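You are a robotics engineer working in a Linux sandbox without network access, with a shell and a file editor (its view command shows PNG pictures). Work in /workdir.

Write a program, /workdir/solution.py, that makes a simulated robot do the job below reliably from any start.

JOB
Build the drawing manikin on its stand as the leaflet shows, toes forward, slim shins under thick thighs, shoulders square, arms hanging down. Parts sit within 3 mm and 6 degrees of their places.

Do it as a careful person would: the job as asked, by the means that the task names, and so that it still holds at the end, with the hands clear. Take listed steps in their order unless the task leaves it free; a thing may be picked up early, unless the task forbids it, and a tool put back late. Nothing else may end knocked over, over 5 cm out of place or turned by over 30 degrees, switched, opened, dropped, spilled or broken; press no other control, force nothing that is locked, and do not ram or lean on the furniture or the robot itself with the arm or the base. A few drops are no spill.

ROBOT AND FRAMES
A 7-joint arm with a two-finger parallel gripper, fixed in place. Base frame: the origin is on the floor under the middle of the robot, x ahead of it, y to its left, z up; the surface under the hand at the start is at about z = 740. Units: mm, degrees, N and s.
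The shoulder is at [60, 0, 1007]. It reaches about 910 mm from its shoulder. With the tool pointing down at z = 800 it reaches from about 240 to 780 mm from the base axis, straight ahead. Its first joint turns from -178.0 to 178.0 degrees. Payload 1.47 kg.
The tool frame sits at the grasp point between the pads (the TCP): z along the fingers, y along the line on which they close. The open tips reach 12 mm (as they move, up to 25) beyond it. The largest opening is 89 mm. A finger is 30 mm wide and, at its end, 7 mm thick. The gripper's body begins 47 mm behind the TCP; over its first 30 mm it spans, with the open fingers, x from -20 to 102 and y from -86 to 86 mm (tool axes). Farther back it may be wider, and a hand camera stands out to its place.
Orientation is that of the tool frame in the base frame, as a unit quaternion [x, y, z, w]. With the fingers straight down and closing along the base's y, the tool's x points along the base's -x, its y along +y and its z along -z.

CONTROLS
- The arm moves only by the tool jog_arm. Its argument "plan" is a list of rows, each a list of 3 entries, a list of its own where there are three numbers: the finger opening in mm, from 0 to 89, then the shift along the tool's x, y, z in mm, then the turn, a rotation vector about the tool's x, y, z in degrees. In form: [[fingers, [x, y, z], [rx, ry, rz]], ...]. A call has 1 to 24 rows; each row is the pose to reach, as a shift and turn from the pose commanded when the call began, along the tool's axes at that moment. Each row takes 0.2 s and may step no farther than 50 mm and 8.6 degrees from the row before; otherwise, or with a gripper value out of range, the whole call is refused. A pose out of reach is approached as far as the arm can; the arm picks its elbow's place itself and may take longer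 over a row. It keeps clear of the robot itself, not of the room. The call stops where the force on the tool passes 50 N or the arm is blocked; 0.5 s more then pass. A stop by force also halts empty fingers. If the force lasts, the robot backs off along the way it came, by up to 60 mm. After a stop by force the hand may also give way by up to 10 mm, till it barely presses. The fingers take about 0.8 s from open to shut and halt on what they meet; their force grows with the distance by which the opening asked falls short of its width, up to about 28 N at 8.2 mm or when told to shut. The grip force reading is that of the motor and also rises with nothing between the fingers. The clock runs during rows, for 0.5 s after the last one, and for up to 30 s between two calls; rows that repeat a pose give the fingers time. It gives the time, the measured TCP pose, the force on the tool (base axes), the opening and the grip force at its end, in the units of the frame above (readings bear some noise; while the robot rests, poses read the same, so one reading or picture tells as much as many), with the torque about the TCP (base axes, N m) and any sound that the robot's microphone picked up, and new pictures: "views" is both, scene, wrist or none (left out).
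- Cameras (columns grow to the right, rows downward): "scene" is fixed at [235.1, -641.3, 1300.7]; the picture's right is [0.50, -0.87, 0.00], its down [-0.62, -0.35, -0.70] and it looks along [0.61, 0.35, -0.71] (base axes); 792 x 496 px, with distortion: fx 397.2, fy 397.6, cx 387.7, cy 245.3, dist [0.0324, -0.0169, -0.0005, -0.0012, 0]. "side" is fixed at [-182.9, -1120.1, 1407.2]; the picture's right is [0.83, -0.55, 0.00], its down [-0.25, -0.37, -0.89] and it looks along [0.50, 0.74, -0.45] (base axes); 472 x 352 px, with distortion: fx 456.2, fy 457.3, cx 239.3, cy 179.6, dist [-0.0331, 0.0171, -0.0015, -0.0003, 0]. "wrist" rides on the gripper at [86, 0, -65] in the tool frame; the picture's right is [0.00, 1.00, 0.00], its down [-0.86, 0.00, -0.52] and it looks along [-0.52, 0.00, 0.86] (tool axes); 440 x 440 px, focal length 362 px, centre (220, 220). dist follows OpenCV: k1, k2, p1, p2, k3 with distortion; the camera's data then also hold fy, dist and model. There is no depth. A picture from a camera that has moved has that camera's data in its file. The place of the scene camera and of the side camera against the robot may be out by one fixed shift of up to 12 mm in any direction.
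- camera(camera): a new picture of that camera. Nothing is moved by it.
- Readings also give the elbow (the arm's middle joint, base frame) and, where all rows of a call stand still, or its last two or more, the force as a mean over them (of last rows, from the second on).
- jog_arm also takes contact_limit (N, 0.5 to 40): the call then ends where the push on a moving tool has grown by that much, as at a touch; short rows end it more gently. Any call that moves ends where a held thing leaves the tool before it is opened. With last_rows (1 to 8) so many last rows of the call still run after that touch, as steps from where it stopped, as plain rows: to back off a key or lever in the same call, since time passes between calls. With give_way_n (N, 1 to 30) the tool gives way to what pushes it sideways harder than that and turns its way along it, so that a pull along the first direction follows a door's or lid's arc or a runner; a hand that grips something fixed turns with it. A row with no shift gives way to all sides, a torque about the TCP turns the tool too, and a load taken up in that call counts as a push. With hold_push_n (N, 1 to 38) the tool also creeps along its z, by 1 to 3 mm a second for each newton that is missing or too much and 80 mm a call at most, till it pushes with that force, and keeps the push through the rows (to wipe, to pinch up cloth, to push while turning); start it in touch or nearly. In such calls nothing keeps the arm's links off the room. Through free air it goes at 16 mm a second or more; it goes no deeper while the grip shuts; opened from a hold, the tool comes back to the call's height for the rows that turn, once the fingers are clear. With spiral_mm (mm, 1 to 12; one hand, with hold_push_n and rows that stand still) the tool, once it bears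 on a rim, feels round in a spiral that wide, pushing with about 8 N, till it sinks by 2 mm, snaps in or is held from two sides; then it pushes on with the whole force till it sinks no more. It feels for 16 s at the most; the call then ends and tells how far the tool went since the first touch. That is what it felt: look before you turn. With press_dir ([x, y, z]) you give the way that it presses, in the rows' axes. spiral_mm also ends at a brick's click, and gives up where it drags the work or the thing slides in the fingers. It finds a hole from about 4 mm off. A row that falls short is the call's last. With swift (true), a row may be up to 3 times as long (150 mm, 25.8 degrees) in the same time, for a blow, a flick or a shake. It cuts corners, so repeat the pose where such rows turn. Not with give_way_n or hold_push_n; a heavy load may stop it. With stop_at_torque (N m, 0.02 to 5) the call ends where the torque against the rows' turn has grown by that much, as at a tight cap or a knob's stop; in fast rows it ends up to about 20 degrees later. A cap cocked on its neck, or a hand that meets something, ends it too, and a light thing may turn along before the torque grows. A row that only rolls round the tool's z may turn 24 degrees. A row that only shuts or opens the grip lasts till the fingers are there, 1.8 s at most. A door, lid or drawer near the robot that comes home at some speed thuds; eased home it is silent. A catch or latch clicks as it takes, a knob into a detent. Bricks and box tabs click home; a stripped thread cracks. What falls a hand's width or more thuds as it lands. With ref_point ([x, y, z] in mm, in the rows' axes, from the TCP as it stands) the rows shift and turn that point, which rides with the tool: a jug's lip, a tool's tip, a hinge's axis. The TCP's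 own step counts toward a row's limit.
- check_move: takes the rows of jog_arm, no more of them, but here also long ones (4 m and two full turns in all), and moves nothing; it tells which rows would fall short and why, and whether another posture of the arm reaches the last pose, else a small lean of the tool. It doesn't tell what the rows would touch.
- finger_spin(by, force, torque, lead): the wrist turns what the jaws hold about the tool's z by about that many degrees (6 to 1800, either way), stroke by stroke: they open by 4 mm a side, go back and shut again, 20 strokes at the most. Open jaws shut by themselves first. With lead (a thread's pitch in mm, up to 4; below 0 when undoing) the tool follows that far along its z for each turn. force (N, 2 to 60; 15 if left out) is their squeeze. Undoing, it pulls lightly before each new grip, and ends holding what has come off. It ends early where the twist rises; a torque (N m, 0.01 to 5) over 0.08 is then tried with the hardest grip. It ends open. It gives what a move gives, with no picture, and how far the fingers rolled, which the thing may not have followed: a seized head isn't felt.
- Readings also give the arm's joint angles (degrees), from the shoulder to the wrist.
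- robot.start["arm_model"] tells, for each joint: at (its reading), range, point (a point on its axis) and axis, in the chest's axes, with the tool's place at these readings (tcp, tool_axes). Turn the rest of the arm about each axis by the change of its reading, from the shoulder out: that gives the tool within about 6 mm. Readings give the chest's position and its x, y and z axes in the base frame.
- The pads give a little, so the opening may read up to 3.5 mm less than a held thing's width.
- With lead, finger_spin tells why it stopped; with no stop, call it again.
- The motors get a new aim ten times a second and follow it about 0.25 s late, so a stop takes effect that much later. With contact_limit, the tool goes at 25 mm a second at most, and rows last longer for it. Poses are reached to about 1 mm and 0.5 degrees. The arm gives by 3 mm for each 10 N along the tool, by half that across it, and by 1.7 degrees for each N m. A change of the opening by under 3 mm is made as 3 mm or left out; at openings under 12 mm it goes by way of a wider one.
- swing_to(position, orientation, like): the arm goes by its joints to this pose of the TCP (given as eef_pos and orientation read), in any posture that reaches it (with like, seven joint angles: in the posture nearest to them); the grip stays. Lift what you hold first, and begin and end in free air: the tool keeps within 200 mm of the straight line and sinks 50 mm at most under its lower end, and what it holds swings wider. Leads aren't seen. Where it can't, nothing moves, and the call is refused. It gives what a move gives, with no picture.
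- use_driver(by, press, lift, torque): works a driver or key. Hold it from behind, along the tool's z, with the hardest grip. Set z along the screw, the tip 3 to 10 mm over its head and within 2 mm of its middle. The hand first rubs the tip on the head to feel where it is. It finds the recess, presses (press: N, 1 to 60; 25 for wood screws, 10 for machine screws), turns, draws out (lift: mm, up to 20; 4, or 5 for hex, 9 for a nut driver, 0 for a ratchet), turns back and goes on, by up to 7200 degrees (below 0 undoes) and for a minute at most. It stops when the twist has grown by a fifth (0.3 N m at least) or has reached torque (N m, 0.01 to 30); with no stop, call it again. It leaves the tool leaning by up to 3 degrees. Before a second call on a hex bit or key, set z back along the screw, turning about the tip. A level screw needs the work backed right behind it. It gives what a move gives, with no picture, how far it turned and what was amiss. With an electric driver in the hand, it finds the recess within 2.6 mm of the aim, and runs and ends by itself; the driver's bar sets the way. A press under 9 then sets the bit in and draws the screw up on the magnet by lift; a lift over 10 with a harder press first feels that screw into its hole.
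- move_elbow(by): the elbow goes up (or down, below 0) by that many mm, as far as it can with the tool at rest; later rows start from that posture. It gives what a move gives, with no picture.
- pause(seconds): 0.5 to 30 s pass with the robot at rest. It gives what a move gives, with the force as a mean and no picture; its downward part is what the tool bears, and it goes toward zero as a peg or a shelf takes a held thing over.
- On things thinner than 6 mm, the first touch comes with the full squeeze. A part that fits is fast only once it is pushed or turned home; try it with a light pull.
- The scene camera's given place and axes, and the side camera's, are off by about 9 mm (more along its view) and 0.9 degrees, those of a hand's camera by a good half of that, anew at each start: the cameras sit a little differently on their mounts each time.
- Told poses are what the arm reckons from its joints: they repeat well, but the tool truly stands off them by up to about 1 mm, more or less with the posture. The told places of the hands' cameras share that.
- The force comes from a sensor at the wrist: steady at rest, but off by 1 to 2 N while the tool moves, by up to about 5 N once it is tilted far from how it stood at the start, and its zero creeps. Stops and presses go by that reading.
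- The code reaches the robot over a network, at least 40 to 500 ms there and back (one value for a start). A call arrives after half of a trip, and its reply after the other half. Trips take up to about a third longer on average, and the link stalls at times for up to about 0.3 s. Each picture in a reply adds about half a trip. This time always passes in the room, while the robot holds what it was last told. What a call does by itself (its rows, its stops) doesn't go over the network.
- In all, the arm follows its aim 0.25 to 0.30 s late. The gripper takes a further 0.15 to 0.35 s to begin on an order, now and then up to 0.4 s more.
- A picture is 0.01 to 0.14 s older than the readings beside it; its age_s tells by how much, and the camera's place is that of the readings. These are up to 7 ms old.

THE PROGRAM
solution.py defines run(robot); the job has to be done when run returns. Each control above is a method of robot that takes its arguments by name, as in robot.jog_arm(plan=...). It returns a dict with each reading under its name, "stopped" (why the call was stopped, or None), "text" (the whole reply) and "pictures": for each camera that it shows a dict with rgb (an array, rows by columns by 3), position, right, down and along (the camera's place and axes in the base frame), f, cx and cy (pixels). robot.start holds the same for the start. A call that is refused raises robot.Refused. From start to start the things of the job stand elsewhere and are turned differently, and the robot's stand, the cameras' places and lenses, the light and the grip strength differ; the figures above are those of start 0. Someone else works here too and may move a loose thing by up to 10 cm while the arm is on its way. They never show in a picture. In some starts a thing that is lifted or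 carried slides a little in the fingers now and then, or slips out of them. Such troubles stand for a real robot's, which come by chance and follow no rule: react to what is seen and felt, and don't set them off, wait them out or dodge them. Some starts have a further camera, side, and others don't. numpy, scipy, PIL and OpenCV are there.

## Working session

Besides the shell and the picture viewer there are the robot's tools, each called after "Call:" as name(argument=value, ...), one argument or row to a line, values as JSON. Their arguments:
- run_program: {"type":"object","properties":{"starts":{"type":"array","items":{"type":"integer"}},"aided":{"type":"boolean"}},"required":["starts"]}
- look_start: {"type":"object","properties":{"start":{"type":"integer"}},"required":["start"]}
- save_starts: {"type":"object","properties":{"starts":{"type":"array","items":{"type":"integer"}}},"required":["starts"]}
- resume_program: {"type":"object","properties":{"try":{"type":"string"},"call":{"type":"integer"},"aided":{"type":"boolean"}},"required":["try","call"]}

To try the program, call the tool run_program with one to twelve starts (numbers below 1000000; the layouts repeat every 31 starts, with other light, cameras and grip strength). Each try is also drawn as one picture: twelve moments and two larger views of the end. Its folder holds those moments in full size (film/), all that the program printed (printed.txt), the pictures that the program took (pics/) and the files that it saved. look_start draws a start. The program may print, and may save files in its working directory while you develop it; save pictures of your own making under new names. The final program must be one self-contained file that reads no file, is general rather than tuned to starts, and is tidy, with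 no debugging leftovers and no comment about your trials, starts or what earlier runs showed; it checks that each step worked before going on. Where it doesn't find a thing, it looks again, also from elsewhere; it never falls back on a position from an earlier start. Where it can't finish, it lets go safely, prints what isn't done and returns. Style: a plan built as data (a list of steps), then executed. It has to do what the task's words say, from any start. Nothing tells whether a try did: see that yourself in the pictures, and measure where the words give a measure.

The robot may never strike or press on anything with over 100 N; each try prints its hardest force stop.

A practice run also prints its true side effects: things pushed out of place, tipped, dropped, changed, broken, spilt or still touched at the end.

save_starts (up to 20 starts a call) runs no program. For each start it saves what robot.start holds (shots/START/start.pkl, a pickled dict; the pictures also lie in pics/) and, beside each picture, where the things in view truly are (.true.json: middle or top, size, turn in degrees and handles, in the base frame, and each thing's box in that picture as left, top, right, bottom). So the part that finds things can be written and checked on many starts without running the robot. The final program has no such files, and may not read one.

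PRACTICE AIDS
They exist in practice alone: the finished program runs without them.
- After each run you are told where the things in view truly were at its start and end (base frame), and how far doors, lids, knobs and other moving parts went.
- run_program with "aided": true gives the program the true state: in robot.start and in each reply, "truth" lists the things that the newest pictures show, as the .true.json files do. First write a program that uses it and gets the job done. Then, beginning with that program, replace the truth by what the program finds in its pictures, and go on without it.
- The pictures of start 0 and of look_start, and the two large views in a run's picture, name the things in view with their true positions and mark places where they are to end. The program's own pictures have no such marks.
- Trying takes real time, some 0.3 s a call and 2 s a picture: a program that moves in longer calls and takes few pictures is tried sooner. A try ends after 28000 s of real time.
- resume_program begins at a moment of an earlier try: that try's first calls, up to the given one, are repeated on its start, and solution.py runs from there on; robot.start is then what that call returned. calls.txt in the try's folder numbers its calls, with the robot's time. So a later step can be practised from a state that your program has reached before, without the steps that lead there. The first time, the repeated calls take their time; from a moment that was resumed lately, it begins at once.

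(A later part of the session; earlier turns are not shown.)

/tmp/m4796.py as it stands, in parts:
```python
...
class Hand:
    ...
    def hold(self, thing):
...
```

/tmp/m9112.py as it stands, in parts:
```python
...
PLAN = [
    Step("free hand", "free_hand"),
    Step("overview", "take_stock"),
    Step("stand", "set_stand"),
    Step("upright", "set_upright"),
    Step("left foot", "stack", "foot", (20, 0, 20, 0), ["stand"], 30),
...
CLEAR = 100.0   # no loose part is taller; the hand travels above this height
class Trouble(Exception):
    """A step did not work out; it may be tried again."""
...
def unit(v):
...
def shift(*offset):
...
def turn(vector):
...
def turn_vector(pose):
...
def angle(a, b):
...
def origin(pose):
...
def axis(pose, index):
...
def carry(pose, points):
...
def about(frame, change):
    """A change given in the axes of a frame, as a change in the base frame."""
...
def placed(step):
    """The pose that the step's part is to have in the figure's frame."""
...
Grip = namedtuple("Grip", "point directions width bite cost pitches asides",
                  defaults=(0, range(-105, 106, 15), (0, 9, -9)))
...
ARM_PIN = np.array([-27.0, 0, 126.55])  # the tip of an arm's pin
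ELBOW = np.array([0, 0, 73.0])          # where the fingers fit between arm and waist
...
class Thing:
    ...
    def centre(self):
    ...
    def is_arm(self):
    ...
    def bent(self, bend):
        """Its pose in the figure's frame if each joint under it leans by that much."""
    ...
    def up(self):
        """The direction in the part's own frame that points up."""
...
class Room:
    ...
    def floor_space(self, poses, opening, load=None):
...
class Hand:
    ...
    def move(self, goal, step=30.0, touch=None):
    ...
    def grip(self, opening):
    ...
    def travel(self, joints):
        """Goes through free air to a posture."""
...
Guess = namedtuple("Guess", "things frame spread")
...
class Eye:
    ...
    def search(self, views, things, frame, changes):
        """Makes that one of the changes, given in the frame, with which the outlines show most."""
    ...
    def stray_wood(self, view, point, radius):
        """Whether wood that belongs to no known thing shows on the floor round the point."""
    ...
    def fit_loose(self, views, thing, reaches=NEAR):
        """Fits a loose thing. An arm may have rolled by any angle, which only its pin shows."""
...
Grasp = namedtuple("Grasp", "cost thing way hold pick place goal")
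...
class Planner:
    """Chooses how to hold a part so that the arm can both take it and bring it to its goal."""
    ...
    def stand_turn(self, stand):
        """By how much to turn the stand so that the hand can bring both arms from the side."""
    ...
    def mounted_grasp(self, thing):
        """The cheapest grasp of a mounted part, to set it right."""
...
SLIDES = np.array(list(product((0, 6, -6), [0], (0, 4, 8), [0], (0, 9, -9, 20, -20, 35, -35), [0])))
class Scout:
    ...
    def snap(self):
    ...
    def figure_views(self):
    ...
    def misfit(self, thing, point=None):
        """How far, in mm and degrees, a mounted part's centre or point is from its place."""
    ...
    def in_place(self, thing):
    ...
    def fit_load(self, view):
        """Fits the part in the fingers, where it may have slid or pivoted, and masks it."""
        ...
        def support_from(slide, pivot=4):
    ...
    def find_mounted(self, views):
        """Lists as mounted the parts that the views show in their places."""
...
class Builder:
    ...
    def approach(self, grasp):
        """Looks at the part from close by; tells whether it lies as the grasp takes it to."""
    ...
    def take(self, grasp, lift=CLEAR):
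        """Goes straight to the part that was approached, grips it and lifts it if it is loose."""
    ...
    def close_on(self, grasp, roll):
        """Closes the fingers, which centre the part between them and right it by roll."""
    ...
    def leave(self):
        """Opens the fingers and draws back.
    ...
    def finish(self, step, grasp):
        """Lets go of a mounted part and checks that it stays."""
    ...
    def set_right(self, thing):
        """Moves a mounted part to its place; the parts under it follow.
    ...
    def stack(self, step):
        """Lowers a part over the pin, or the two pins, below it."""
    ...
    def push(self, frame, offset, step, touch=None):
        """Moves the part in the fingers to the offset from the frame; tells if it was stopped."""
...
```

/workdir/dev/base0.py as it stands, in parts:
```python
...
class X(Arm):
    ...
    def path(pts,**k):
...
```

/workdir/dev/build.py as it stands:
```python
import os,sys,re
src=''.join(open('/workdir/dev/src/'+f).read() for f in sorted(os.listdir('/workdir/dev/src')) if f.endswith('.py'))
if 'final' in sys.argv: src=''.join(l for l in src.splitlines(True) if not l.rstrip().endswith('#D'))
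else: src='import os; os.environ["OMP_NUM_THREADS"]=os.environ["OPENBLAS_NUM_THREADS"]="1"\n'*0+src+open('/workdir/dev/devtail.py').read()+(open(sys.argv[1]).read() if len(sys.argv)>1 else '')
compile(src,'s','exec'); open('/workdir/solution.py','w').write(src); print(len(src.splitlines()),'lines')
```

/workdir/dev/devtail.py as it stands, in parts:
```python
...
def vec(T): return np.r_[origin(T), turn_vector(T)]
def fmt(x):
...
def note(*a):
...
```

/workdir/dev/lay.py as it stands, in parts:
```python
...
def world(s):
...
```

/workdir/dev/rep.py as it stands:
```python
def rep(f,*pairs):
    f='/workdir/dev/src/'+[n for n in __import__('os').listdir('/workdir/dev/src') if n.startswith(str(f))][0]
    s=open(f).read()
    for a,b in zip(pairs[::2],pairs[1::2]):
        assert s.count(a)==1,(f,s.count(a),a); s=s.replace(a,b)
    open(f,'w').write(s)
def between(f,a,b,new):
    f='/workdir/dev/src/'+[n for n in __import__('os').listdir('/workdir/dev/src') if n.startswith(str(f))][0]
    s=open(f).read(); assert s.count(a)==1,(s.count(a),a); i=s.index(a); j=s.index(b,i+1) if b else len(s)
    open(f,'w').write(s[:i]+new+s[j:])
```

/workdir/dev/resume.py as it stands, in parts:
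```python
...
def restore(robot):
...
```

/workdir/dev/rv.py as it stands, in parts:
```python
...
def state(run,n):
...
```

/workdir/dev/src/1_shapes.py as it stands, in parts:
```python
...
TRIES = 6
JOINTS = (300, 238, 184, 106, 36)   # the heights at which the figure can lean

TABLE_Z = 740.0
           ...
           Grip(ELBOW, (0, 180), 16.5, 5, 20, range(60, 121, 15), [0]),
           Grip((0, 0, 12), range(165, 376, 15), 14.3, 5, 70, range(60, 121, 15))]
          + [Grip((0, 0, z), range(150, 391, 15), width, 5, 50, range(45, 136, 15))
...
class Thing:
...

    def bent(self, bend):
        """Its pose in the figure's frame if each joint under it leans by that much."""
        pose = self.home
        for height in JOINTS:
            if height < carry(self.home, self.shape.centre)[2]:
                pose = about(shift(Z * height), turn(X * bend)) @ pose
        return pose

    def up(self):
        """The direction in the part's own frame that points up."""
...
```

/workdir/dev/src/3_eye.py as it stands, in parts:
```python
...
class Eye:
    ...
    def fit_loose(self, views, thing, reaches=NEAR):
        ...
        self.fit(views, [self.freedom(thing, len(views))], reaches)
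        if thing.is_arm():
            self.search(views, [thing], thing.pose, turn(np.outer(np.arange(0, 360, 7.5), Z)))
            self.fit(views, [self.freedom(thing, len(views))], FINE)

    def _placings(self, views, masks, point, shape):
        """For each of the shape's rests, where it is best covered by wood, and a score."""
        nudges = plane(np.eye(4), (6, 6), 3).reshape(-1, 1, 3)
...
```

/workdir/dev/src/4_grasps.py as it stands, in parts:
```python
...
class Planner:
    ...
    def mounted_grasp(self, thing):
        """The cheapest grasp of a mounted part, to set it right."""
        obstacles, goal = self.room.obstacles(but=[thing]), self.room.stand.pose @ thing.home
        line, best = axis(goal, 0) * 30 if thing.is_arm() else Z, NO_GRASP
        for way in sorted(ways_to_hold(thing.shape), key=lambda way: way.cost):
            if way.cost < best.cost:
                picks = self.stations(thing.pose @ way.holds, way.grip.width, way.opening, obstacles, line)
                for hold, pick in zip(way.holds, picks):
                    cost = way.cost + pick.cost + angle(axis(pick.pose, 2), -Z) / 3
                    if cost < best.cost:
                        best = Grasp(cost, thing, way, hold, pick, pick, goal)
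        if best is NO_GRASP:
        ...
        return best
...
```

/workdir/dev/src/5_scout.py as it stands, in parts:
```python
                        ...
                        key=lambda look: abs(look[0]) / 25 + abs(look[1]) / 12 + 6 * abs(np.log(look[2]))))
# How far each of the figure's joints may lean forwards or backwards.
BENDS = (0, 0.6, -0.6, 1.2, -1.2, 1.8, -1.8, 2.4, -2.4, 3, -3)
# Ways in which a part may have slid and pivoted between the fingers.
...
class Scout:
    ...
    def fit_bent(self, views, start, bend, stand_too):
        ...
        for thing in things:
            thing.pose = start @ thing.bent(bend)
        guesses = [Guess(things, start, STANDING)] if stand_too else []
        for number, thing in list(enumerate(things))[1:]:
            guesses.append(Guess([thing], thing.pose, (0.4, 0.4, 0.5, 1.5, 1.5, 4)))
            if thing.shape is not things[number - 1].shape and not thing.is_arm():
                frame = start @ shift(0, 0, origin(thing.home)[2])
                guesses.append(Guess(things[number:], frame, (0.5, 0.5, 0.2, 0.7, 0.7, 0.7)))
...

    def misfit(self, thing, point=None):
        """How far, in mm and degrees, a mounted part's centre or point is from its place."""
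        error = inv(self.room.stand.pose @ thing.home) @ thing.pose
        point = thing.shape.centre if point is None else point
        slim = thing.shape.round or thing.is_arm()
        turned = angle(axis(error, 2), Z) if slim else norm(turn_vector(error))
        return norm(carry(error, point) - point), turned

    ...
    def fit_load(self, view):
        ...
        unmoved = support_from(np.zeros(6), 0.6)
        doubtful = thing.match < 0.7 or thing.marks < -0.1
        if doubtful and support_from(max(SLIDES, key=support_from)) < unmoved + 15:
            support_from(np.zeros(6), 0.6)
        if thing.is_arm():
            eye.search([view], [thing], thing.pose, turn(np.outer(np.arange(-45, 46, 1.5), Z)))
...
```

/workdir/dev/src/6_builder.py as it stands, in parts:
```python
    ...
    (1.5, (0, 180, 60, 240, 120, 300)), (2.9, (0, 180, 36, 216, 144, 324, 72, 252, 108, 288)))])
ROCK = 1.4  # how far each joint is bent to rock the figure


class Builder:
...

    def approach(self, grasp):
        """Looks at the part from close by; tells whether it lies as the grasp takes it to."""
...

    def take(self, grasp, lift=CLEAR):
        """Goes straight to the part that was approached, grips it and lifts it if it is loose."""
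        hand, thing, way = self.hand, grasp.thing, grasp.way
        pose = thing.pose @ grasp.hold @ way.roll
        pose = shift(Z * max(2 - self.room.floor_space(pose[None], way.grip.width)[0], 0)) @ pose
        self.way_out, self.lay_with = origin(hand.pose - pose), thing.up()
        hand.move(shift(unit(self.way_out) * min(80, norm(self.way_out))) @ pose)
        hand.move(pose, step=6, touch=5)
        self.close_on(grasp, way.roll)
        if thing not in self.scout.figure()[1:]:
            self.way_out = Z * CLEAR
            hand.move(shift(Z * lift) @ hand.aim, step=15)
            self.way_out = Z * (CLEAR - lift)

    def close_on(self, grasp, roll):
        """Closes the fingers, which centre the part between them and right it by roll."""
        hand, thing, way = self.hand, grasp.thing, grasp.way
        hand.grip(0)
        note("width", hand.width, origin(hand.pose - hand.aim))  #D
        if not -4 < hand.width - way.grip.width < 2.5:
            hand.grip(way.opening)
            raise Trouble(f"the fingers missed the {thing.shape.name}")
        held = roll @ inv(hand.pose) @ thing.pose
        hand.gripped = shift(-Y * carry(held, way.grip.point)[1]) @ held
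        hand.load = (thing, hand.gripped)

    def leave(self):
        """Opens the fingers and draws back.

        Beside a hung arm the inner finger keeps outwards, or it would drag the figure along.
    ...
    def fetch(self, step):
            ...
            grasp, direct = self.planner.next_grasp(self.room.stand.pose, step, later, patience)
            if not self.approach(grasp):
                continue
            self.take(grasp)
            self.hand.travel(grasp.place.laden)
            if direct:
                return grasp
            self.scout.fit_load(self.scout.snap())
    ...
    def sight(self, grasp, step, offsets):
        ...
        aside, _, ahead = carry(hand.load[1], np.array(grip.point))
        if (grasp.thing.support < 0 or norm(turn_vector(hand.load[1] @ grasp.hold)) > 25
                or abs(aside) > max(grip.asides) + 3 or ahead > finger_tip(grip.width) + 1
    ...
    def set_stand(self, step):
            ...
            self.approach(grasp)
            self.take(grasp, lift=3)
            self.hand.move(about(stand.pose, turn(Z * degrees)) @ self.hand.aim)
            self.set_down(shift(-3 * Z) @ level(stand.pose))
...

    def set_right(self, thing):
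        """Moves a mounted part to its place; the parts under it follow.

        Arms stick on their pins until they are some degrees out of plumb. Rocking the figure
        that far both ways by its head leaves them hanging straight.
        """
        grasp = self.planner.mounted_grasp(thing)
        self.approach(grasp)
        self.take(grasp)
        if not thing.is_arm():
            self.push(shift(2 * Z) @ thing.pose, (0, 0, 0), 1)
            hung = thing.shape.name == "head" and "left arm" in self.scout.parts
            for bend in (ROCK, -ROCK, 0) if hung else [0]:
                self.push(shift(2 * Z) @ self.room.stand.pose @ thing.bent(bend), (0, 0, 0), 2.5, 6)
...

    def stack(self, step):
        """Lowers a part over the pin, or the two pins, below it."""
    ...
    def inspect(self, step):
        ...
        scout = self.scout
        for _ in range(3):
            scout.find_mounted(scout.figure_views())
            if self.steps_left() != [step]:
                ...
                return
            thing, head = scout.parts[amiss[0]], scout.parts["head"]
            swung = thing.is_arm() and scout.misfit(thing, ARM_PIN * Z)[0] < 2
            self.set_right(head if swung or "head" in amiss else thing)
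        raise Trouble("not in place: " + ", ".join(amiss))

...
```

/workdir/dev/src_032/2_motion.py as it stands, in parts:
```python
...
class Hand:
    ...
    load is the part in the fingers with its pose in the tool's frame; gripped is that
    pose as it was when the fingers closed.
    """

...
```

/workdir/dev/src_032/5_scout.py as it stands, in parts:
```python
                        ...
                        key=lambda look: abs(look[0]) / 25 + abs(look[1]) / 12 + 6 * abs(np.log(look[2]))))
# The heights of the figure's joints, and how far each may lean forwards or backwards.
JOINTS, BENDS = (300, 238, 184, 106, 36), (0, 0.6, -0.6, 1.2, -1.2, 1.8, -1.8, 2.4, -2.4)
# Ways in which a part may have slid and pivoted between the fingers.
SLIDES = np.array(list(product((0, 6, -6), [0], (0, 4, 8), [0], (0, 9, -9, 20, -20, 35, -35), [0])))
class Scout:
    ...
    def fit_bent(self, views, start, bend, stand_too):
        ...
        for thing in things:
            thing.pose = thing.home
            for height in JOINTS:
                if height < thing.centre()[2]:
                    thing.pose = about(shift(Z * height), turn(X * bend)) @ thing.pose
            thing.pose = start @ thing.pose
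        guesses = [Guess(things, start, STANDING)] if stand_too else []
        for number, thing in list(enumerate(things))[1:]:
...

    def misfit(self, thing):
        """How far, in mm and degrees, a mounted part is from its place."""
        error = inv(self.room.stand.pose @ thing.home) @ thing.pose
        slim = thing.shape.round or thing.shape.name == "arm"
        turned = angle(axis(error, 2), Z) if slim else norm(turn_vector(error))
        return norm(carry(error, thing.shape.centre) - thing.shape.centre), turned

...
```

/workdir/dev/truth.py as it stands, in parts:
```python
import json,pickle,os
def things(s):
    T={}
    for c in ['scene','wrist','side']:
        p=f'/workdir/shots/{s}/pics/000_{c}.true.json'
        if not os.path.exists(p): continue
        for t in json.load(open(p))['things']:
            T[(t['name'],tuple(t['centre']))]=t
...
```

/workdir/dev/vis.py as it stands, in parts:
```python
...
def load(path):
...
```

```bash
cd /workdir/dev; export OMP_NUM_THREADS=1; cat > tmp/e1.py <<'EOF'
import sys; sys.path.insert(0,'/workdir/dev')
from rep import *
rep(5,'''        doubtful = thing.match < 0.7 or thing.marks < -0.1
        if doubtful and support_from(max(SLIDES, key=support_from)) < unmoved + 15:
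            support_from(np.zeros(6), 0.6)
''','''        if thing.match < 0.7 or thing.marks < -0.1:
            if support_from(max(SLIDES, key=support_from)) < unmoved + 15:
                support_from(np.zeros(6), 0.6)
            else:
                hand.gripped = inv(hand.pose) @ thing.pose
                note("slid")  #D
''')
rep(2,'''    pose as it was when the fingers closed.
''','''    pose as it was when the fingers closed, or when the part was last seen to have slid.
''')
EOF
python tmp/e1.py; cat > tmp/f5.py <<'EOF'
import sys; sys.path.insert(0,'/workdir/dev')
from rv import *
g=None
for n in map(int,sys.argv[2:]):
    b,v=state(sys.argv[1],n); print(n,end=' '); g0=b.hand.gripped
    if g is not None: b.hand.gripped=g
    b.scout.fit_load(v); g=b.hand.gripped; print('     total',turn_vector(b.hand.load[1]@inv(g0)))
EOF
python tmp/f5.py 032_21 90 91 92 93 94 95 96 97 98 99;  python tmp/f5.py 032_10 169 170 171 172; grep " load " ../runs/032*/notes.txt | awk '{m=$(NF-1); if (m<-0.1 || $(NF-2)<0.7) print}' | cut -c9-140
```

```text
90 slid
load chest [ 0.  0.  0. -0. -0. -0.] 0.85 0.64 185.00
     total [ 0.31  4.32 -0.09]
91 load chest [ 0.16  0.03 -0.13 -0.23 -0.06  0.09] 0.97 0.61 227.00
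     total [ 0.08  4.27 -0.  ]
92 load chest [ 0.06  0.05 -0.05 -0.16 -0.03  0.11] 0.97 0.61 217.00
     total [0.15 4.29 0.02]
93 load chest [-2.16 -0.01 -0.69  0.03  2.61  0.12] 0.93 0.64 227.00
     total [0.33 6.93 0.02]
94 load chest [-1.93  0.08 -0.88 -0.2   2.5   0.13] 0.96 0.55 226.00
     total [0.1  6.82 0.03]
95 load chest [-1.86  0.07 -0.87 -0.23  1.39  0.23] 0.97 0.46 202.00
     total [0.07 5.71 0.13]
96 load chest [-3.06 -0.01 -0.73 -0.07  5.45  0.09] 0.89 0.67 187.00
     total [ 0.23  9.77 -0.01]
97 slid
load chest [-0. -0. -0. -0.  0.  0.] 0.93 0.61 184.00
     total [ 0.01 10.18  0.36]
98 load chest [ 0.23 -0.03 -0.09  0.04 -0.42 -0.18] 0.90 0.69 165.00
     total [0.06 9.77 0.18]
99 load chest [ 0.19 -0.01 -0.09  0.03 -0.42 -0.04] 0.92 0.66 165.00
     total [0.04 9.76 0.32]
169 load arm [ 1.91  0.37  0.29 11.81  0.32 -1.69] 0.87 0.06 30.00
     total [11.81  0.32 -1.69]
170 load arm [  1.81  -2.25   1.14 -33.92   1.52  -1.13] 0.93 0.00 68.00
     total [-33.92   1.52  -1.13]
171 slid
load arm [ 0.03  2.01  0.26 14.74 -0.28  0.2 ] 1.00 0.60 134.00
     total [14.53 -0.82 -0.88]
172 load arm [-0.14  1.98  0.59 14.73 -0.34  0.18] 1.00 0.55 133.00
     total [14.52 -0.88 -0.9 ]
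032_start1/notes.txt:1733 126 load chest [-0.72  0.02 -0.34  0.1   0.63 -1.27] 0.48 0.01 -6.00
032_start1/notes.txt:1749 127 load chest [-0.61 -0.33 -0.67 -0.36  0.46 -0.34] 0.57 0.44 54.00
032_start1/notes.txt:1771 128 load chest [-1.04 -0.17 -0.47 -0.51  0.4  -0.51] 0.46 0.23 5.00
032_start1/notes.txt:1818 129 load chest [-1.18 -0.23 -0.37 -0.36  0.35 -0.13] 0.44 0.26 4.00
032_start1/notes.txt:1892 132 load head [ 0.08 -0.24  0.18 -0.25  0.14 -0.16] 0.65 0.00 33.00
032_start1/notes.txt:1906 133 load head [ 0.09 -0.23  0.17 -0.22  0.13 -0.08] 0.64 0.00 31.00
032_start1/notes.txt:1926 134 load head [ 0.01 -0.25  0.2   0.01  0.05  0.27] 0.52 0.00 4.00
032_start1/notes.txt:1971 135 load head [ 0.28 -0.27  0.05 -0.08  0.01 -0.2 ] 0.48 0.00 -2.00
032_start10/notes.txt: 775  48 load foot [-0.05  0.03 -0.03  0.07  0.02 -0.23] 0.54 0.00 3.00
032_start10/notes.txt:1054  62 load shin [ 0.13 -0.19 -0.29 -0.28  0.5  -0.17] 0.65 0.69 40.00
032_start10/notes.txt:1223  74 load thigh [ 0.15 -0.18  0.05 -0.71  0.06 -0.09] 0.64 0.49 31.00
032_start11/notes.txt: 667  32 load shin [ 0.21 -0.01 -0.04  0.05 -0.11 -0.03] 0.62 0.62 33.00
032_start11/notes.txt: 770  38 load shin [ 0.56  0.17  0.01 -0.26  0.02 -0.05] 0.30 0.00 3.00
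032_start11/notes.txt:1393  82 load chest [-0.26  0.04  0.14 -0.21 -0.1  -0.57] 0.49 0.49 18.00
032_start11/notes.txt:2568 129 load arm [-0.24 -0.39  0.4  -4.33 -0.78  0.  ] 0.99 -0.14 143.00
032_start13/notes.txt: 665  40 load shin [ 0.16 -0.05  0.    0.04  0.01  0.05] 0.15 0.00 3.00
032_start13/notes.txt: 850  57 load hips [-0.27  0.07 -0.05  0.21  0.08 -0.03] 0.65 0.83 82.00
032_start13/notes.txt: 890  58 load hips [-0.4   0.04  0.12  0.27 -0.08  0.19] 0.62 0.73 53.00
032_start13/notes.txt:1238  75 load head [-0.3   0.14  0.03  0.07 -0.02  0.22] 0.59 0.00 12.00
032_start15/notes.txt: 666  33 load shin [-0.14 -0.02 -0.1  -0.32  0.09  0.03] 0.67 0.64 49.00
032_start15/notes.txt:1377  69 load chest [-0.81 -0.07  0.4   0.1  -0.17  0.47] 0.60 0.31 32.00
032_start15/notes.txt:1508  75 load head [-0.46  0.15  0.14 -0.15  0.04 -0.06] 0.65 0.00 18.00
032_start16/notes.txt: 400  21 load foot [-0.75 -0.12  0.39  0.21 -0.1   0.04] 0.61 0.50 21.00
032_start16/notes.txt: 586  34 load shin [-0.45 -0.2  -0.05 -0.38 -0.11 -0.06] 0.55 0.75 33.00
032_start16/notes.txt:1139  69 load chest [-0.12 -0.21 -0.14 -0.21 -0.   -0.06] 0.59 0.59 27.00
032_start17/notes.txt: 777  40 load shin [-0.08 -0.22  0.    0.41 -0.01  0.04] 0.50 0.00 10.00
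032_start17/notes.txt: 868  46 load thigh [-0.84 -0.19 -0.12 -1.2   0.26  0.12] 0.55 0.53 29.00
032_start18/notes.txt:1031  65 load shin [-0.39  0.2   0.2  -0.11 -0.03  0.25] 0.95 -0.14 74.00
032_start18/notes.txt:1042  66 load shin [-0.34  0.2   0.18 -0.23  0.01  0.19] 0.91 -0.19 67.00
032_start18/notes.txt:2131 165 load hips [ 2.49 -0.4   2.92  1.27 -1.02  2.74] 0.80 -0.27 41.00
032_start18/notes.txt:2247 166 load hips [ 2.38 -0.18  3.26  1.36 -0.53  2.28] 0.81 -0.16 42.00
032_start18/notes.txt:2264 167 load hips [ 2.42 -0.28  3.13  1.72 -0.38  2.87] 0.80 -0.11 45.00
032_start18/notes.txt:2508 180 load chest [-0.66  0.02  0.28 -0.01  0.35 -0.34] 0.67 0.57 51.00
032_start19/notes.txt: 810  54 load shin [ 0.04  0.05 -0.03  0.25  0.01  0.01] 0.58 0.62 28.00
032_start19/notes.txt: 840  55 load shin [ 0.5  -0.11  0.01  0.18  0.02 -0.06] 0.30 0.00 5.00
032_start19/notes.txt:1329  84 load chest [-0.59  0.26  0.19 -0.16  0.26 -2.35] 0.69 0.51 34.00
032_start2/notes.txt: 629  34 load shin [-0.28  0.03  0.03  0.25 -0.01  0.  ] 0.67 0.72 47.00
032_start2/notes.txt: 664  35 load shin [ 0.62 -0.21  0.01  0.18  0.05 -0.01] 0.65 0.00 13.00
032_start2/notes.txt: 805  46 load thigh [-0.49 -0.05 -0.15  0.45  0.48  0.2 ] 0.69 0.66 52.00
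032_start2/notes.txt:1182  68 load head [-0.48  0.   -0.05 -0.85  0.21 -1.96] 0.59 0.00 19.00
032_start2/notes.txt:1198  69 load head [-0.5   0.01 -0.04 -1.16  0.44 -1.7 ] 0.58 0.00 16.00
032_start2/notes.txt:1232  70 load head [-0.94 -0.1   0.06 -0.05 -0.01  0.08] 0.45 0.00 -6.00
032_start21/notes.txt:1093  64 load shin [ 0.55  0.07  0.01 -0.17  0.03 -0.  ] 0.60 0.00 12.00
032_start21/notes.txt:1352  81 load hips [-0.48  0.01 -0.03  0.22  0.12  0.38] 0.53 0.50 37.00
032_start21/notes.txt:1387  82 load hips [-0.51 -0.04  0.08  0.31  0.16  0.29] 0.56 0.66 53.00
032_start21/notes.txt:1546  90 load chest [-0.37 -0.7  -1.32  2.22 -0.79  5.43] 0.84 -0.80 84.00
032_start21/notes.txt:1553  91 load chest [-0.09  0.58 -1.48 -0.36 -1.07 -4.15] 0.92 -0.44 142.00
032_start21/notes.txt:1559  92 load chest [-2.19 -0.08 -0.55  0.12 -0.34 -0.14] 1.00 -0.16 179.00
032_start21/notes.txt:1672  93 load chest [-1.58 -1.03 -2.11  1.04  1.52  5.77] 0.74 -0.43 72.00
032_start21/notes.txt:1679  94 load chest [-0.24  0.97 -2.77 -0.51 -0.28 -7.19] 0.80 -0.63 78.00
032_start21/notes.txt:1984  98 load chest [-4.87 -0.33 -1.13 -1.49 -0.28 -1.16] 0.89 -0.65 84.00
032_start21/notes.txt:2232  99 load chest [-4.94 -0.29 -1.07 -1.18 -0.41 -0.66] 0.88 -0.73 75.00
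032_start21/notes.txt:2497 116 load chest [ 0.07  0.03 -0.21 -0.03  0.73 -0.15] 0.67 0.20 63.00
032_start21/notes.txt:2514 117 load chest [-0.22 -0.02 -0.28 -0.08  0.25  0.17] 0.65 0.14 35.00
032_start25/notes.txt: 737  37 load shin [ 0.09 -0.01 -0.09  0.62  0.22 -0.08] 0.65 0.32 23.00
032_start25/notes.txt: 827  43 load shin [ 0.35 -0.06 -0.05 -0.16  0.02 -0.17] 0.25 0.73 34.00
032_start25/notes.txt: 922  49 load thigh [-0.14 -0.15 -0.03 -0.74  0.17 -0.07] 0.53 0.67 31.00
032_start25/notes.txt:1041  55 load thigh [ 0.51 -0.01  0.05 -0.04  0.05  0.09] 0.26 0.49 10.00
032_start25/notes.txt:1189  62 load hips [ 0.55  0.1  -0.24 -0.32 -0.27 -1.08] 0.62 0.73 48.00
032_start25/notes.txt:1392  72 load chest [ 0.68  0.03  0.1  -0.17  0.18  0.08] 0.66 0.79 88.00
032_start25/notes.txt:1472  73 load chest [ 0.44  0.07  0.11 -0.28 -0.11 -0.5 ] 0.50 0.70 32.00
```

```bash
cd /workdir/dev; export OMP_NUM_THREADS=1; cat > tmp/e1.py <<'EOF'
import sys; sys.path.insert(0,'/workdir/dev')
from rep import *
rep(6,'grasp.thing.support < 0 or','grasp.thing.support < -15 or')
EOF
python tmp/e1.py; cat > tmp/rock.py <<'EOF'
def show(b, tag):
    s = b.scout; s.find_mounted(s.figure_views())
    for n in ("left shin", "left thigh", "hips", "chest", "head", "left arm", "right arm"):
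        if n in s.parts:
            t = s.parts[n]; e = inv(b.room.stand.pose) @ t.pose @ inv(t.home); c = carry(t.home, t.shape.centre)
            print(tag, n, carry(e, c) - c, turn_vector(e), fmt(s.misfit(t)), fmt(t.match))
def run(robot):
    global ROCK
    b = restore(robot); s, h = b.scout, b.hand; step = PLAN[-2]; arm = h.load[0]
    grasp = Grasp(0, arm, None, inv(h.load[1]), None, None, b.room.stand.pose @ placed(step))
    b.finish(step, grasp); show(b, "released")
    for ROCK, side in ((1.4, 1), (1.1, -1)):
        head = s.parts["head"]; g = b.planner.mounted_grasp(head); b.approach(g); b.take(g)
        b.push(shift(2 * Z) @ head.pose, (0, 0, 0), 1)
        b.push(shift(1 * Z) @ b.room.stand.pose @ head.bent(2.2 * side), (0, 0, 0), 2.5, 6); b.leave()
        show(b, "tipped")
        b.set_right(head); show(b, "rock %.1f" % ROCK)
EOF
python resume.py 032_2 84 tmp/rock.py
```

```text
1993 lines
try 032_start2 call 472
```

Call:
resume_program(
  try="032_start2",
  call=472,
  aided=true,
)

```text
start 2: the program ran to its end; ended at 993 s after 146 calls; force stops 0; side effects: none; picture: runs/033_start2/film.png
truly, at the start (base frame, mm): manikin stand middle [617.0, 105.0, 774.0], turned 154.0 degrees; manikin foot middle [337.0, 342.0, 757.0], turned -108.0 degrees; manikin shin middle [105.0, 463.0, 791.0], turned 30.0 degrees; manikin thigh middle [302.0, 272.0, 795.0], turned -9.0 degrees; manikin foot middle [394.0, 375.0, 757.0], turned -163.0 degrees; manikin shin middle [609.0, -48.0, 791.0], turned -102.0 degrees; manikin thigh middle [721.0, 172.0, 795.0], turned 86.0 degrees; manikin hips middle [178.0, 424.0, 783.0], turned -175.0 degrees; manikin waist ball middle [376.0, 445.0, 759.0], turned -115.0 degrees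; manikin chest middle [632.0, 253.0, 787.0], turned -60.0 degrees; manikin head middle [412.0, 192.0, 775.0], turned -117.0 degrees; manikin arm middle [155.0, 547.0, 757.0], turned 135.0 degrees; manikin arm middle [699.0, -1.0, 757.0], turned -45.0 degrees
truly, at the end (base frame, mm): manikin stand middle [617.0, 106.0, 774.0], turned 155.0 degrees; manikin foot middle [594.0, 104.0, 777.0], turned -26.0 degrees; manikin shin middle [599.0, 114.0, 827.0], turned 69.0 degrees; manikin thigh middle [636.0, 97.0, 901.0], turned -175.0 degrees; manikin foot middle [631.0, 86.0, 777.0], turned -25.0 degrees; manikin shin middle [635.0, 97.0, 827.0], turned 50.0 degrees; manikin thigh middle [599.0, 114.0, 901.0], turned -22.0 degrees; manikin hips middle [618.0, 105.0, 967.0], turned 154.0 degrees; manikin waist ball middle [617.0, 105.0, 977.0], turned -131.0 degrees; manikin chest middle [618.0, 105.0, 1025.0], turned 154.0 degrees; manikin head middle [618.0, 106.0, 1075.0], turned -137.0 degrees; manikin arm middle [587.0, 113.0, 975.0], turned 155.0 degrees; manikin arm middle [644.0, 87.0, 975.0], turned -25.0 degrees
gh [ 0.13 -0.11 -0.24] [ 0.15 -0.06  0.72] (0.29 0.16) 1.00
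released hips [ 0.4   0.25 -0.42] [-0.38  0.23 -2.84] (0.63 2.88) 1.00
released chest [ 0.44 -0.05 -0.25] [-0.12  0.35 -1.78] (0.51 1.82) 0.91
released head [ 0.58  0.61 -0.42] [-0.16  0.14  0.11] (0.94 0.21) 0.99
released left arm [ 0.04 -0.43 -0.57] [-0.07  0.74 -0.09] (0.71 0.74) 0.98
released right arm [ 0.75  0.75 -0.72] [-0.98 -0.36  2.22] (1.28 1.04) 0.99
tipped left shin [ 0.7  -2.58 -0.19] [3.97 0.59 0.66] (2.68 4.01) 1.00
tipped left thigh [  1.   -10.08  -0.87] [ 7.97 -0.55  1.94] (10.17 7.99) 1.00
tipped hips [  0.98 -17.43  -1.14] [ 7.45 -0.11 -0.93] (17.49 7.51) 0.96
tipped chest [  0.69 -28.39  -1.45] [ 8.01 -0.66  0.44] (28.44 8.05) 0.96
tipped head [  0.49 -37.69  -2.04] [ 8.74 -0.94  3.42] (37.74 8.79) 1.00
tipped left arm [  0.66 -27.05  -1.42] [ 5.38  1.29 -6.58] (27.10 5.53) 1.00
tipped right arm [  2.27 -29.09  -1.15] [ 1.95 -1.58  8.75] (29.20 2.51) 0.80
rock 1.4 left shin [ 0.06 -0.7   0.11] [ 0.59 -0.14 -0.81] (0.72 0.61) 1.00
rock 1.4 left thigh [ 0.18 -0.81 -0.15] [0.69 0.09 0.86] (0.84 0.69) 1.00
rock 1.4 hips [ 0.04 -0.44 -0.32] [-0.38 -0.04 -1.53] (0.54 1.57) 0.97
rock 1.4 chest [ 0.18 -0.79 -0.14] [-0.47  0.24 -2.25] (0.82 2.31) 0.94
rock 1.4 head [ 0.04 -0.51 -0.34] [-0.28 -0.09  0.17] (0.62 0.29) 1.00
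rock 1.4 left arm [-0.55 -5.32 -0.54] [ -4.36   1.27 -13.  ] (5.38 4.53) 0.98
rock 1.4 right arm [ 1.47 -4.48 -0.56] [-5.74 -1.04 14.12] (4.75 5.82) 1.00
tipped left shin [-0.06  1.63  0.38] [-2.91 -0.01  0.26] (1.68 2.91) 1.00
tipped left thigh [0.05 7.26 0.01] [-4.76  0.13  0.35] (7.26 4.76) 1.00
tipped hips [-0.08 12.21 -0.39] [-6.43  0.04 -0.48] (12.22 6.45) 1.00
tipped chest [-0.05 19.72 -0.58] [-7.03  0.25 -0.15] (19.73 7.04) 0.98
tipped head [-0.28 26.13 -0.91] [-6.93 -0.15  1.41] (26.15 6.93) 1.00
tipped left arm [-0.4  11.99 -0.26] [-10.25   0.64  -6.37] (12.00 10.27) 0.98
tipped right arm [ 0.95 12.33 -0.4 ] [-10.52  -0.31   6.21] (12.37 10.52) 0.92
rock 1.1 left shin [-0.02 -0.73  0.02] [ 0.48 -0.03 -0.37] (0.73 0.48) 1.00
rock 1.1 left thigh [ 0.17 -0.7  -0.23] [0.37 0.08 1.22] (0.75 0.38) 1.00
rock 1.1 hips [ 0.06 -0.76 -0.28] [-0.6  -0.05 -0.56] (0.82 0.82) 0.97
rock 1.1 chest [ 0.24 -0.7  -0.16] [-0.89  0.16 -1.52] (0.76 1.76) 0.94
rock 1.1 head [ 0.35 -0.08 -0.4 ] [-0.79  0.01  0.33] (0.53 0.79) 1.00
rock 1.1 left arm [-0.23 -4.73 -0.63] [ -4.72   1.42 -11.38] (4.77 4.92) 0.98
rock 1.1 right arm [ 1.45 -4.96 -0.6 ] [-5.89 -1.03 14.53] (5.20 5.96) 1.00
```

```bash
cd /workdir/dev; export OMP_NUM_THREADS=1; cat > tmp/e1.py <<'EOF'
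import sys; sys.path.insert(0,'/workdir/dev')
from rep import *
rep(1,'''           Grip((0, 0, 12),''','''           Grip(ELBOW, [90], 16.5, 6, 50, range(30, 91, 15), [0]),
           Grip(ELBOW, [270], 16.5, 6, 50, range(-90, -29, 15), [0]),
           Grip((0, 0, 12),''','''    def bent(self, bend):
        """Its pose in the figure's frame if each joint under it leans by that much."""
        pose = self.home
        for height in JOINTS:
            if height < carry(self.home, self.shape.centre)[2]:
                pose = about(shift(Z * height), turn(X * bend)) @ pose
        return pose

''','','''JOINTS = (300, 238, 184, 106, 36)   # the heights at which the figure can lean
''','')
rep(5,'''# How far each of the figure's joints may lean forwards or backwards.
''','''# The heights of the figure's joints, and how far each may lean forwards or backwards.
JOINTS = (300, 238, 184, 106, 36)
''','''            thing.pose = start @ thing.bent(bend)
''','''            thing.pose = thing.home
            for height in JOINTS:
                if height < thing.centre()[2]:
                    thing.pose = about(shift(Z * height), turn(X * bend)) @ thing.pose
            thing.pose = start @ thing.pose
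''','''            guesses.append(Guess([thing], thing.pose, (0.4, 0.4, 0.5, 1.5, 1.5, 4)))
            if thing.shape is not things[number - 1].shape and not thing.is_arm():
''','''            if thing.is_arm():
                guesses.append(Guess([thing], thing.pose @ shift(ARM_PIN * Z), (1, 0.3, 0.3, 5, 1.5, 0.1)))
                continue
            guesses.append(Guess([thing], thing.pose, (0.4, 0.4, 0.5, 1.5, 1.5, 4)))
            if thing.shape is not things[number - 1].shape:
''','''    def misfit(self, thing, point=None):
        """How far, in mm and degrees, a mounted part's centre or point is from its place."""
''','''    def misfit(self, thing):
        """How far, in mm and degrees, a mounted part is from its place."""
''','''        point = thing.shape.centre if point is None else point
''','','''norm(carry(error, point) - point), turned''','''norm(carry(error, thing.shape.centre) - thing.shape.centre), turned''')
rep(4,'''        """The cheapest grasp of a mounted part, to set it right."""
''','''        """The cheapest grasp of a mounted part, to set it right.

        An arm is best taken between its front and its back: that brings it plumb for sure.
        """
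''','''angle(axis(pick.pose, 2), -Z) / 3
''','''angle(axis(pick.pose, 2), -Z) / 3
                    cost += 150 * thing.is_arm() * abs(axis(hold, 1) @ X)
''')
between(6,'''    def set_right(self, thing):''','''    def stack(self, step):''','''    def set_right(self, thing):
        """Moves a mounted part to its place; those under it follow as it is lifted a little."""
        grasp = self.planner.mounted_grasp(thing)
        self.hand.grip(grasp.way.opening)
        self.hand.travel(grasp.pick.empty)
        self.close_in(grasp)
        if not thing.is_arm():
            for pose in (thing.pose, grasp.goal):
                self.push(pose, (0, 0, 2), 2, touch=6)
        self.push(grasp.goal, (0, 0, 0), 1, touch=4)
        self.leave()

''')
between(6,'''    def approach(self, grasp):''','''    def close_on(self''','''    def take(self, grasp, lift=CLEAR):
        """Looks at a part once more, grips and lifts it, unless it lies otherwise than thought."""
        hand, eye, thing = self.hand, self.scout.eye, grasp.thing
        hand.grip(grasp.way.opening)
        hand.travel(grasp.pick.empty)
        view, before, self.lay_with = self.scout.snap(), thing.centre(), thing.up()
        eye.fit_loose([view], thing)
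        if eye.stray_wood(view, thing.centre(), 90):
            raise Trouble(f"something new lies by the {thing.shape.name}")
        note("take", thing.shape.name, grasp.cost, grasp.way.cost, vec(grasp.hold), thing.centre() - before, thing.match, thing.support)  #D
        if thing.match < 0.55 or norm(thing.centre() - before) > 6:
            raise Trouble(f"the {thing.shape.name} is not where it was")
        if angle(thing.up(), self.lay_with) < 18:
            self.close_in(grasp)
            self.way_out = Z * CLEAR
            hand.move(shift(Z * lift) @ hand.aim, step=15)
            self.way_out = Z * (CLEAR - lift)

    def close_in(self, grasp):
        """Goes straight to the part and grips it."""
        hand, way = self.hand, grasp.way
        pose = grasp.thing.pose @ grasp.hold @ way.roll
        pose = shift(Z * max(2 - self.room.floor_space(pose[None], way.grip.width)[0], 0)) @ pose
        self.way_out = origin(hand.pose - pose)
        hand.move(shift(unit(self.way_out) * min(80, norm(self.way_out))) @ pose)
        hand.move(pose, step=6, touch=5)
        self.close_on(grasp, way.roll)

''')
rep(6,'''            if not self.approach(grasp):
                continue
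            self.take(grasp)
''','''            self.take(grasp)
            if not self.hand.load:
                continue
''','''            self.approach(grasp)
            self.take(grasp, lift=3)
''','''            self.take(grasp, lift=3)
''','''ROCK = 1.4  # how far each joint is bent to rock the figure
''','','''            thing, head = scout.parts[amiss[0]], scout.parts["head"]
            swung = thing.is_arm() and scout.misfit(thing, ARM_PIN * Z)[0] < 2
            self.set_right(head if swung or "head" in amiss else thing)
''','''            self.set_right(scout.parts["head" if "head" in amiss else amiss[0]])
''','''        for _ in range(3):
            scout.find_mounted''','''        for _ in range(5):
            scout.find_mounted''')
EOF
python tmp/e1.py; cat > tmp/t13.py <<'EOF'
import sys; sys.path.insert(0,'/workdir/dev')
from lay import *
for s in map(int,sys.argv[1:]):
    st,room,hand,eye=world(s); pl=Planner(room); stand=room.stand=[t for t in room.things if t.shape.name=='stand'][0]; stand.home=np.eye(4)
    d=pl.stand_turn(stand); stand.pose=stand.pose@turn(Z*d); P={}
    if axis(stand.pose,1)@origin(stand.pose)<0: stand.pose=stand.pose@turn(Z*180)
    for q in PLAN[4:-1]:
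        t=P[q.name]=[t for t in room.things if t.home is None and t.shape.name==q.part][0]; t.home=placed(q); t.pose=stand.pose@t.home
    out=f'{s} r={norm(origin(stand.pose)[:2]):.0f}'; t0=time.time()
    for n in ('left arm','right arm','head','chest','hips','left foot','right foot'):
        try: g=pl.mounted_grasp(P[n]); out+=f' | {n} {g.cost:.0f} tilt {angle(axis(g.pick.pose,2),-Z):.0f} x{g.hold[0,1]:.1f}'
        except Trouble: out+=f' | {n} NO'
    print(out,round(time.time()-t0),flush=True)
EOF
(python tmp/t13.py 0 1 2 3 4 5 6 7 > /tmp/o1 2>&1 & python tmp/t13.py 10 11 13 15 16 19 20 21 > /tmp/o2 2>&1; wait); cat /tmp/o1 /tmp/o2
```

```text
Still running in the background as job /tmp/bash_jobs.1000/d1cd435162f1 (pid 9306).
```

```bash
cat /tmp/o1 /tmp/o2; ps aux | grep t13 | head
```

```text
0 r=491 | left arm 219 tilt 45 x0.9 | right arm 84 tilt 30 x-0.0 | head 5 tilt 0 x-0.0 | chest 36 tilt 45 x-0.0 | hips NO | left foot NO | right foot NO 92
1 r=701 | left arm 73 tilt 30 x-0.0 | right arm 227 tilt 90 x-1.0 | head 10 tilt 15 x0.3 | chest 30 tilt 45 x0.0 | hips 41 tilt 90 x0.0 | left foot NO | right foot NO 68
2 r=626 | left arm 219 tilt 45 x0.9 | right arm 73 tilt 30 x-0.0 | head 10 tilt 15 x-0.0 | chest 30 tilt 45 x-0.0 | hips 43 tilt 90 x-0.0 | left foot NO | right foot NO 75
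3 r=526 | left arm 73 tilt 30 x-0.0 | right arm 219 tilt 45 x-0.9 | head 5 tilt 0 x0.0 | chest 30 tilt 45 x0.0 | hips 45 tilt 75 x-0.0 | left foot NO | right foot NO 66
4 r=526 | left arm 219 tilt 45 x0.9 | right arm 73 tilt 30 x-0.0 | head 5 tilt 0 x-0.0 | chest 30 tilt 45 x-0.0 | hips 44 tilt 75 x0.0 | left foot NO | right foot NO 80
5 r=588 | left arm 73 tilt 30 x-0.0 | right arm 219 tilt 45 x-0.9 | head 5 tilt 0 x-0.0 | chest 30 tilt 45 x0.0 | hips 44 tilt 75 x-0.0 | left foot NO | right foot NO 73
6 r=583 | left arm 73 tilt 30 x-0.0 | right arm 219 tilt 45 x-0.9 | head 5 tilt 0 x0.0 | chest 30 tilt 45 x0.0 | hips 44 tilt 75 x-0.0 | left foot NO | right foot NO 69
10 r=622 | left arm 219 tilt 45 x0.9 | right arm 73 tilt 30 x-0.0 | head 10 tilt 15 x-0.0 | chest 30 tilt 45 x-0.0 | hips 44 tilt 75 x0.0 | left foot NO | right foot NO 76
11 r=374 | left arm 219 tilt 45 x-0.9 | right arm 73 tilt 30 x-0.0 | head 5 tilt 0 x0.0 | chest 36 tilt 45 x0.0 | hips 73 tilt 60 x0.0 | left foot NO | right foot NO 78
13 r=690 | left arm 73 tilt 30 x-0.0 | right arm 219 tilt 45 x-0.9 | head 10 tilt 15 x0.3 | chest 30 tilt 45 x0.0 | hips 41 tilt 90 x0.0 | left foot NO | right foot NO 66
15 r=629 | left arm 73 tilt 30 x-0.0 | right arm 219 tilt 45 x-0.9 | head 10 tilt 15 x0.0 | chest 30 tilt 45 x0.0 | hips 41 tilt 90 x0.0 | left foot NO | right foot NO 70
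16 r=534 | left arm 73 tilt 30 x-0.0 | right arm 219 tilt 45 x-0.9 | head 5 tilt 0 x0.0 | chest 31 tilt 45 x0.0 | hips 44 tilt 75 x-0.0 | left foot NO | right foot NO 79
19 r=484 | left arm 219 tilt 45 x0.9 | right arm 219 tilt 45 x-0.9 | head 5 tilt 0 x0.0 | chest 37 tilt 45 x0.0 | hips 134 tilt 60 x-0.0 | left foot NO | right foot NO 98
20 r=522 | left arm 73 tilt 30 x-0.0 | right arm 219 tilt 45 x-0.9 | head 5 tilt 0 x0.0 | chest 34 tilt 45 x0.0 | hips 44 tilt 75 x-0.0 | left foot NO | right foot NO 77
agent     9331  0.0  0.0   4320  2648 ?        S    09:21   0:00 grep t13
```

```bash
pkill -f t13.py; cd /workdir/runs; python - <<'EOF'
import re,glob,collections,numpy as np
A=collections.defaultdict(list)
for f in glob.glob('03[12]_*/notes.txt'):
    for l in open(f):
        m=re.search(r' (after|final) (.*?) \[.*\] \(([\d.]+) ([\d.]+)\)',l)
        if m: A[m[1],m[2].split()[-1]].append((float(m[3]),float(m[4])))
for k,v in sorted(A.items()):
    v=np.array(v); print(k,len(v),'mm',np.quantile(v[:,0],[.5,.9,1]).round(1),'deg',np.quantile(v[:,1],[.5,.9,.97,1]).round(1))
EOF
cd /workdir/dev; cat > tmp/rock.py <<'EOF'
def show(b, tag):
    s = b.scout; s.find_mounted(s.figure_views())
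    for n in ("chest", "head", "left arm", "right arm"):
        if n in s.parts:
            t = s.parts[n]; e = inv(b.room.stand.pose) @ t.pose @ inv(t.home); c = carry(t.home, t.shape.centre)
            print(tag, n, carry(e, c) - c, turn_vector(e), fmt(s.misfit(t)), fmt(t.match))
def bent(t, bend):
    pose = t.home
    for h in JOINTS: pose = about(shift(Z * h), turn(X * bend)) @ pose
    return pose
def run(robot):
    b = restore(robot); s, h = b.scout, b.hand; step = PLAN[-2]; arm = h.load[0]
    grasp = Grasp(0, arm, None, inv(h.load[1]), None, None, b.room.stand.pose @ placed(step))
    b.finish(step, grasp)
    for side in (1, -1):
        head = s.parts["head"]; g = b.planner.mounted_grasp(head); h.grip(g.way.opening); h.travel(g.pick.empty); b.close_in(g)
        b.push(head.pose, (0, 0, 2), 1)
        b.push(shift(1 * Z) @ b.room.stand.pose @ bent(head, 2.6 * side), (0, 0, 0), 2.5, 6); b.leave()
        show(b, "tipped")
        for _ in range(5):
            amiss = [name for name, thing in s.parts.items() if not s.in_place(thing)]
            if not amiss: break
            n = "head" if "head" in amiss else amiss[0]
            b.set_right(s.parts[n]); show(b, "fix " + n)
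EOF
python resume.py 032_2 84 tmp/rock.py
```

```text
('after', 'arm') 35 mm [ 1.4 23.2 28. ] deg [1.5 6.8 9.7 9.9]
('after', 'ball') 23 mm [0.6 1.  1.2] deg [0.3 0.6 0.6 0.6]
('after', 'chest') 22 mm [0.8 1.2 1.2] deg [0.6 1.  1.2 1.6]
('after', 'foot') 47 mm [0.4 0.7 1. ] deg [0.7 1.2 1.5 1.6]
('after', 'head') 19 mm [0.7 1.3 1.4] deg [0.4 0.7 0.9 1. ]
('after', 'hips') 23 mm [0.7 1.  1.3] deg [0.6 1.3 1.6 2. ]
('after', 'shin') 46 mm [0.4 0.7 1.4] deg [0.2 0.6 0.8 1.1]
('after', 'thigh') 46 mm [0.4 0.8 1.6] deg [0.2 0.6 0.8 1.1]
('final', 'arm') 70 mm [ 2.1 30.3 34.6] deg [ 2.5  5.7 10.1 11.5]
('final', 'ball') 35 mm [ 0.7 22.8 29. ] deg [ 0.4  7.2 10.9 11.7]
('final', 'chest') 35 mm [ 0.8 28.6 39. ] deg [ 1.6  8.  12.8 13.9]
('final', 'foot') 70 mm [0.8 0.9 1.1] deg [1.8 2.3 2.8 4.2]
('final', 'head') 35 mm [ 0.8 37.6 53. ] deg [ 0.6  8.5 13.5 13.7]
('final', 'hips') 35 mm [ 0.6 17.9 22.6] deg [ 0.9  7.6 11.3 11.4]
('final', 'shin') 70 mm [0.4 2.5 3. ] deg [0.4 3.8 4.4 5. ]
('final', 'stand') 35 mm [0. 0. 0.] deg [0. 0. 0. 0.]
('final', 'thigh') 70 mm [ 0.6 10.1 12.4] deg [0.5 7.3 9.  9.3]
1992 lines
try 032_start2 call 472
```

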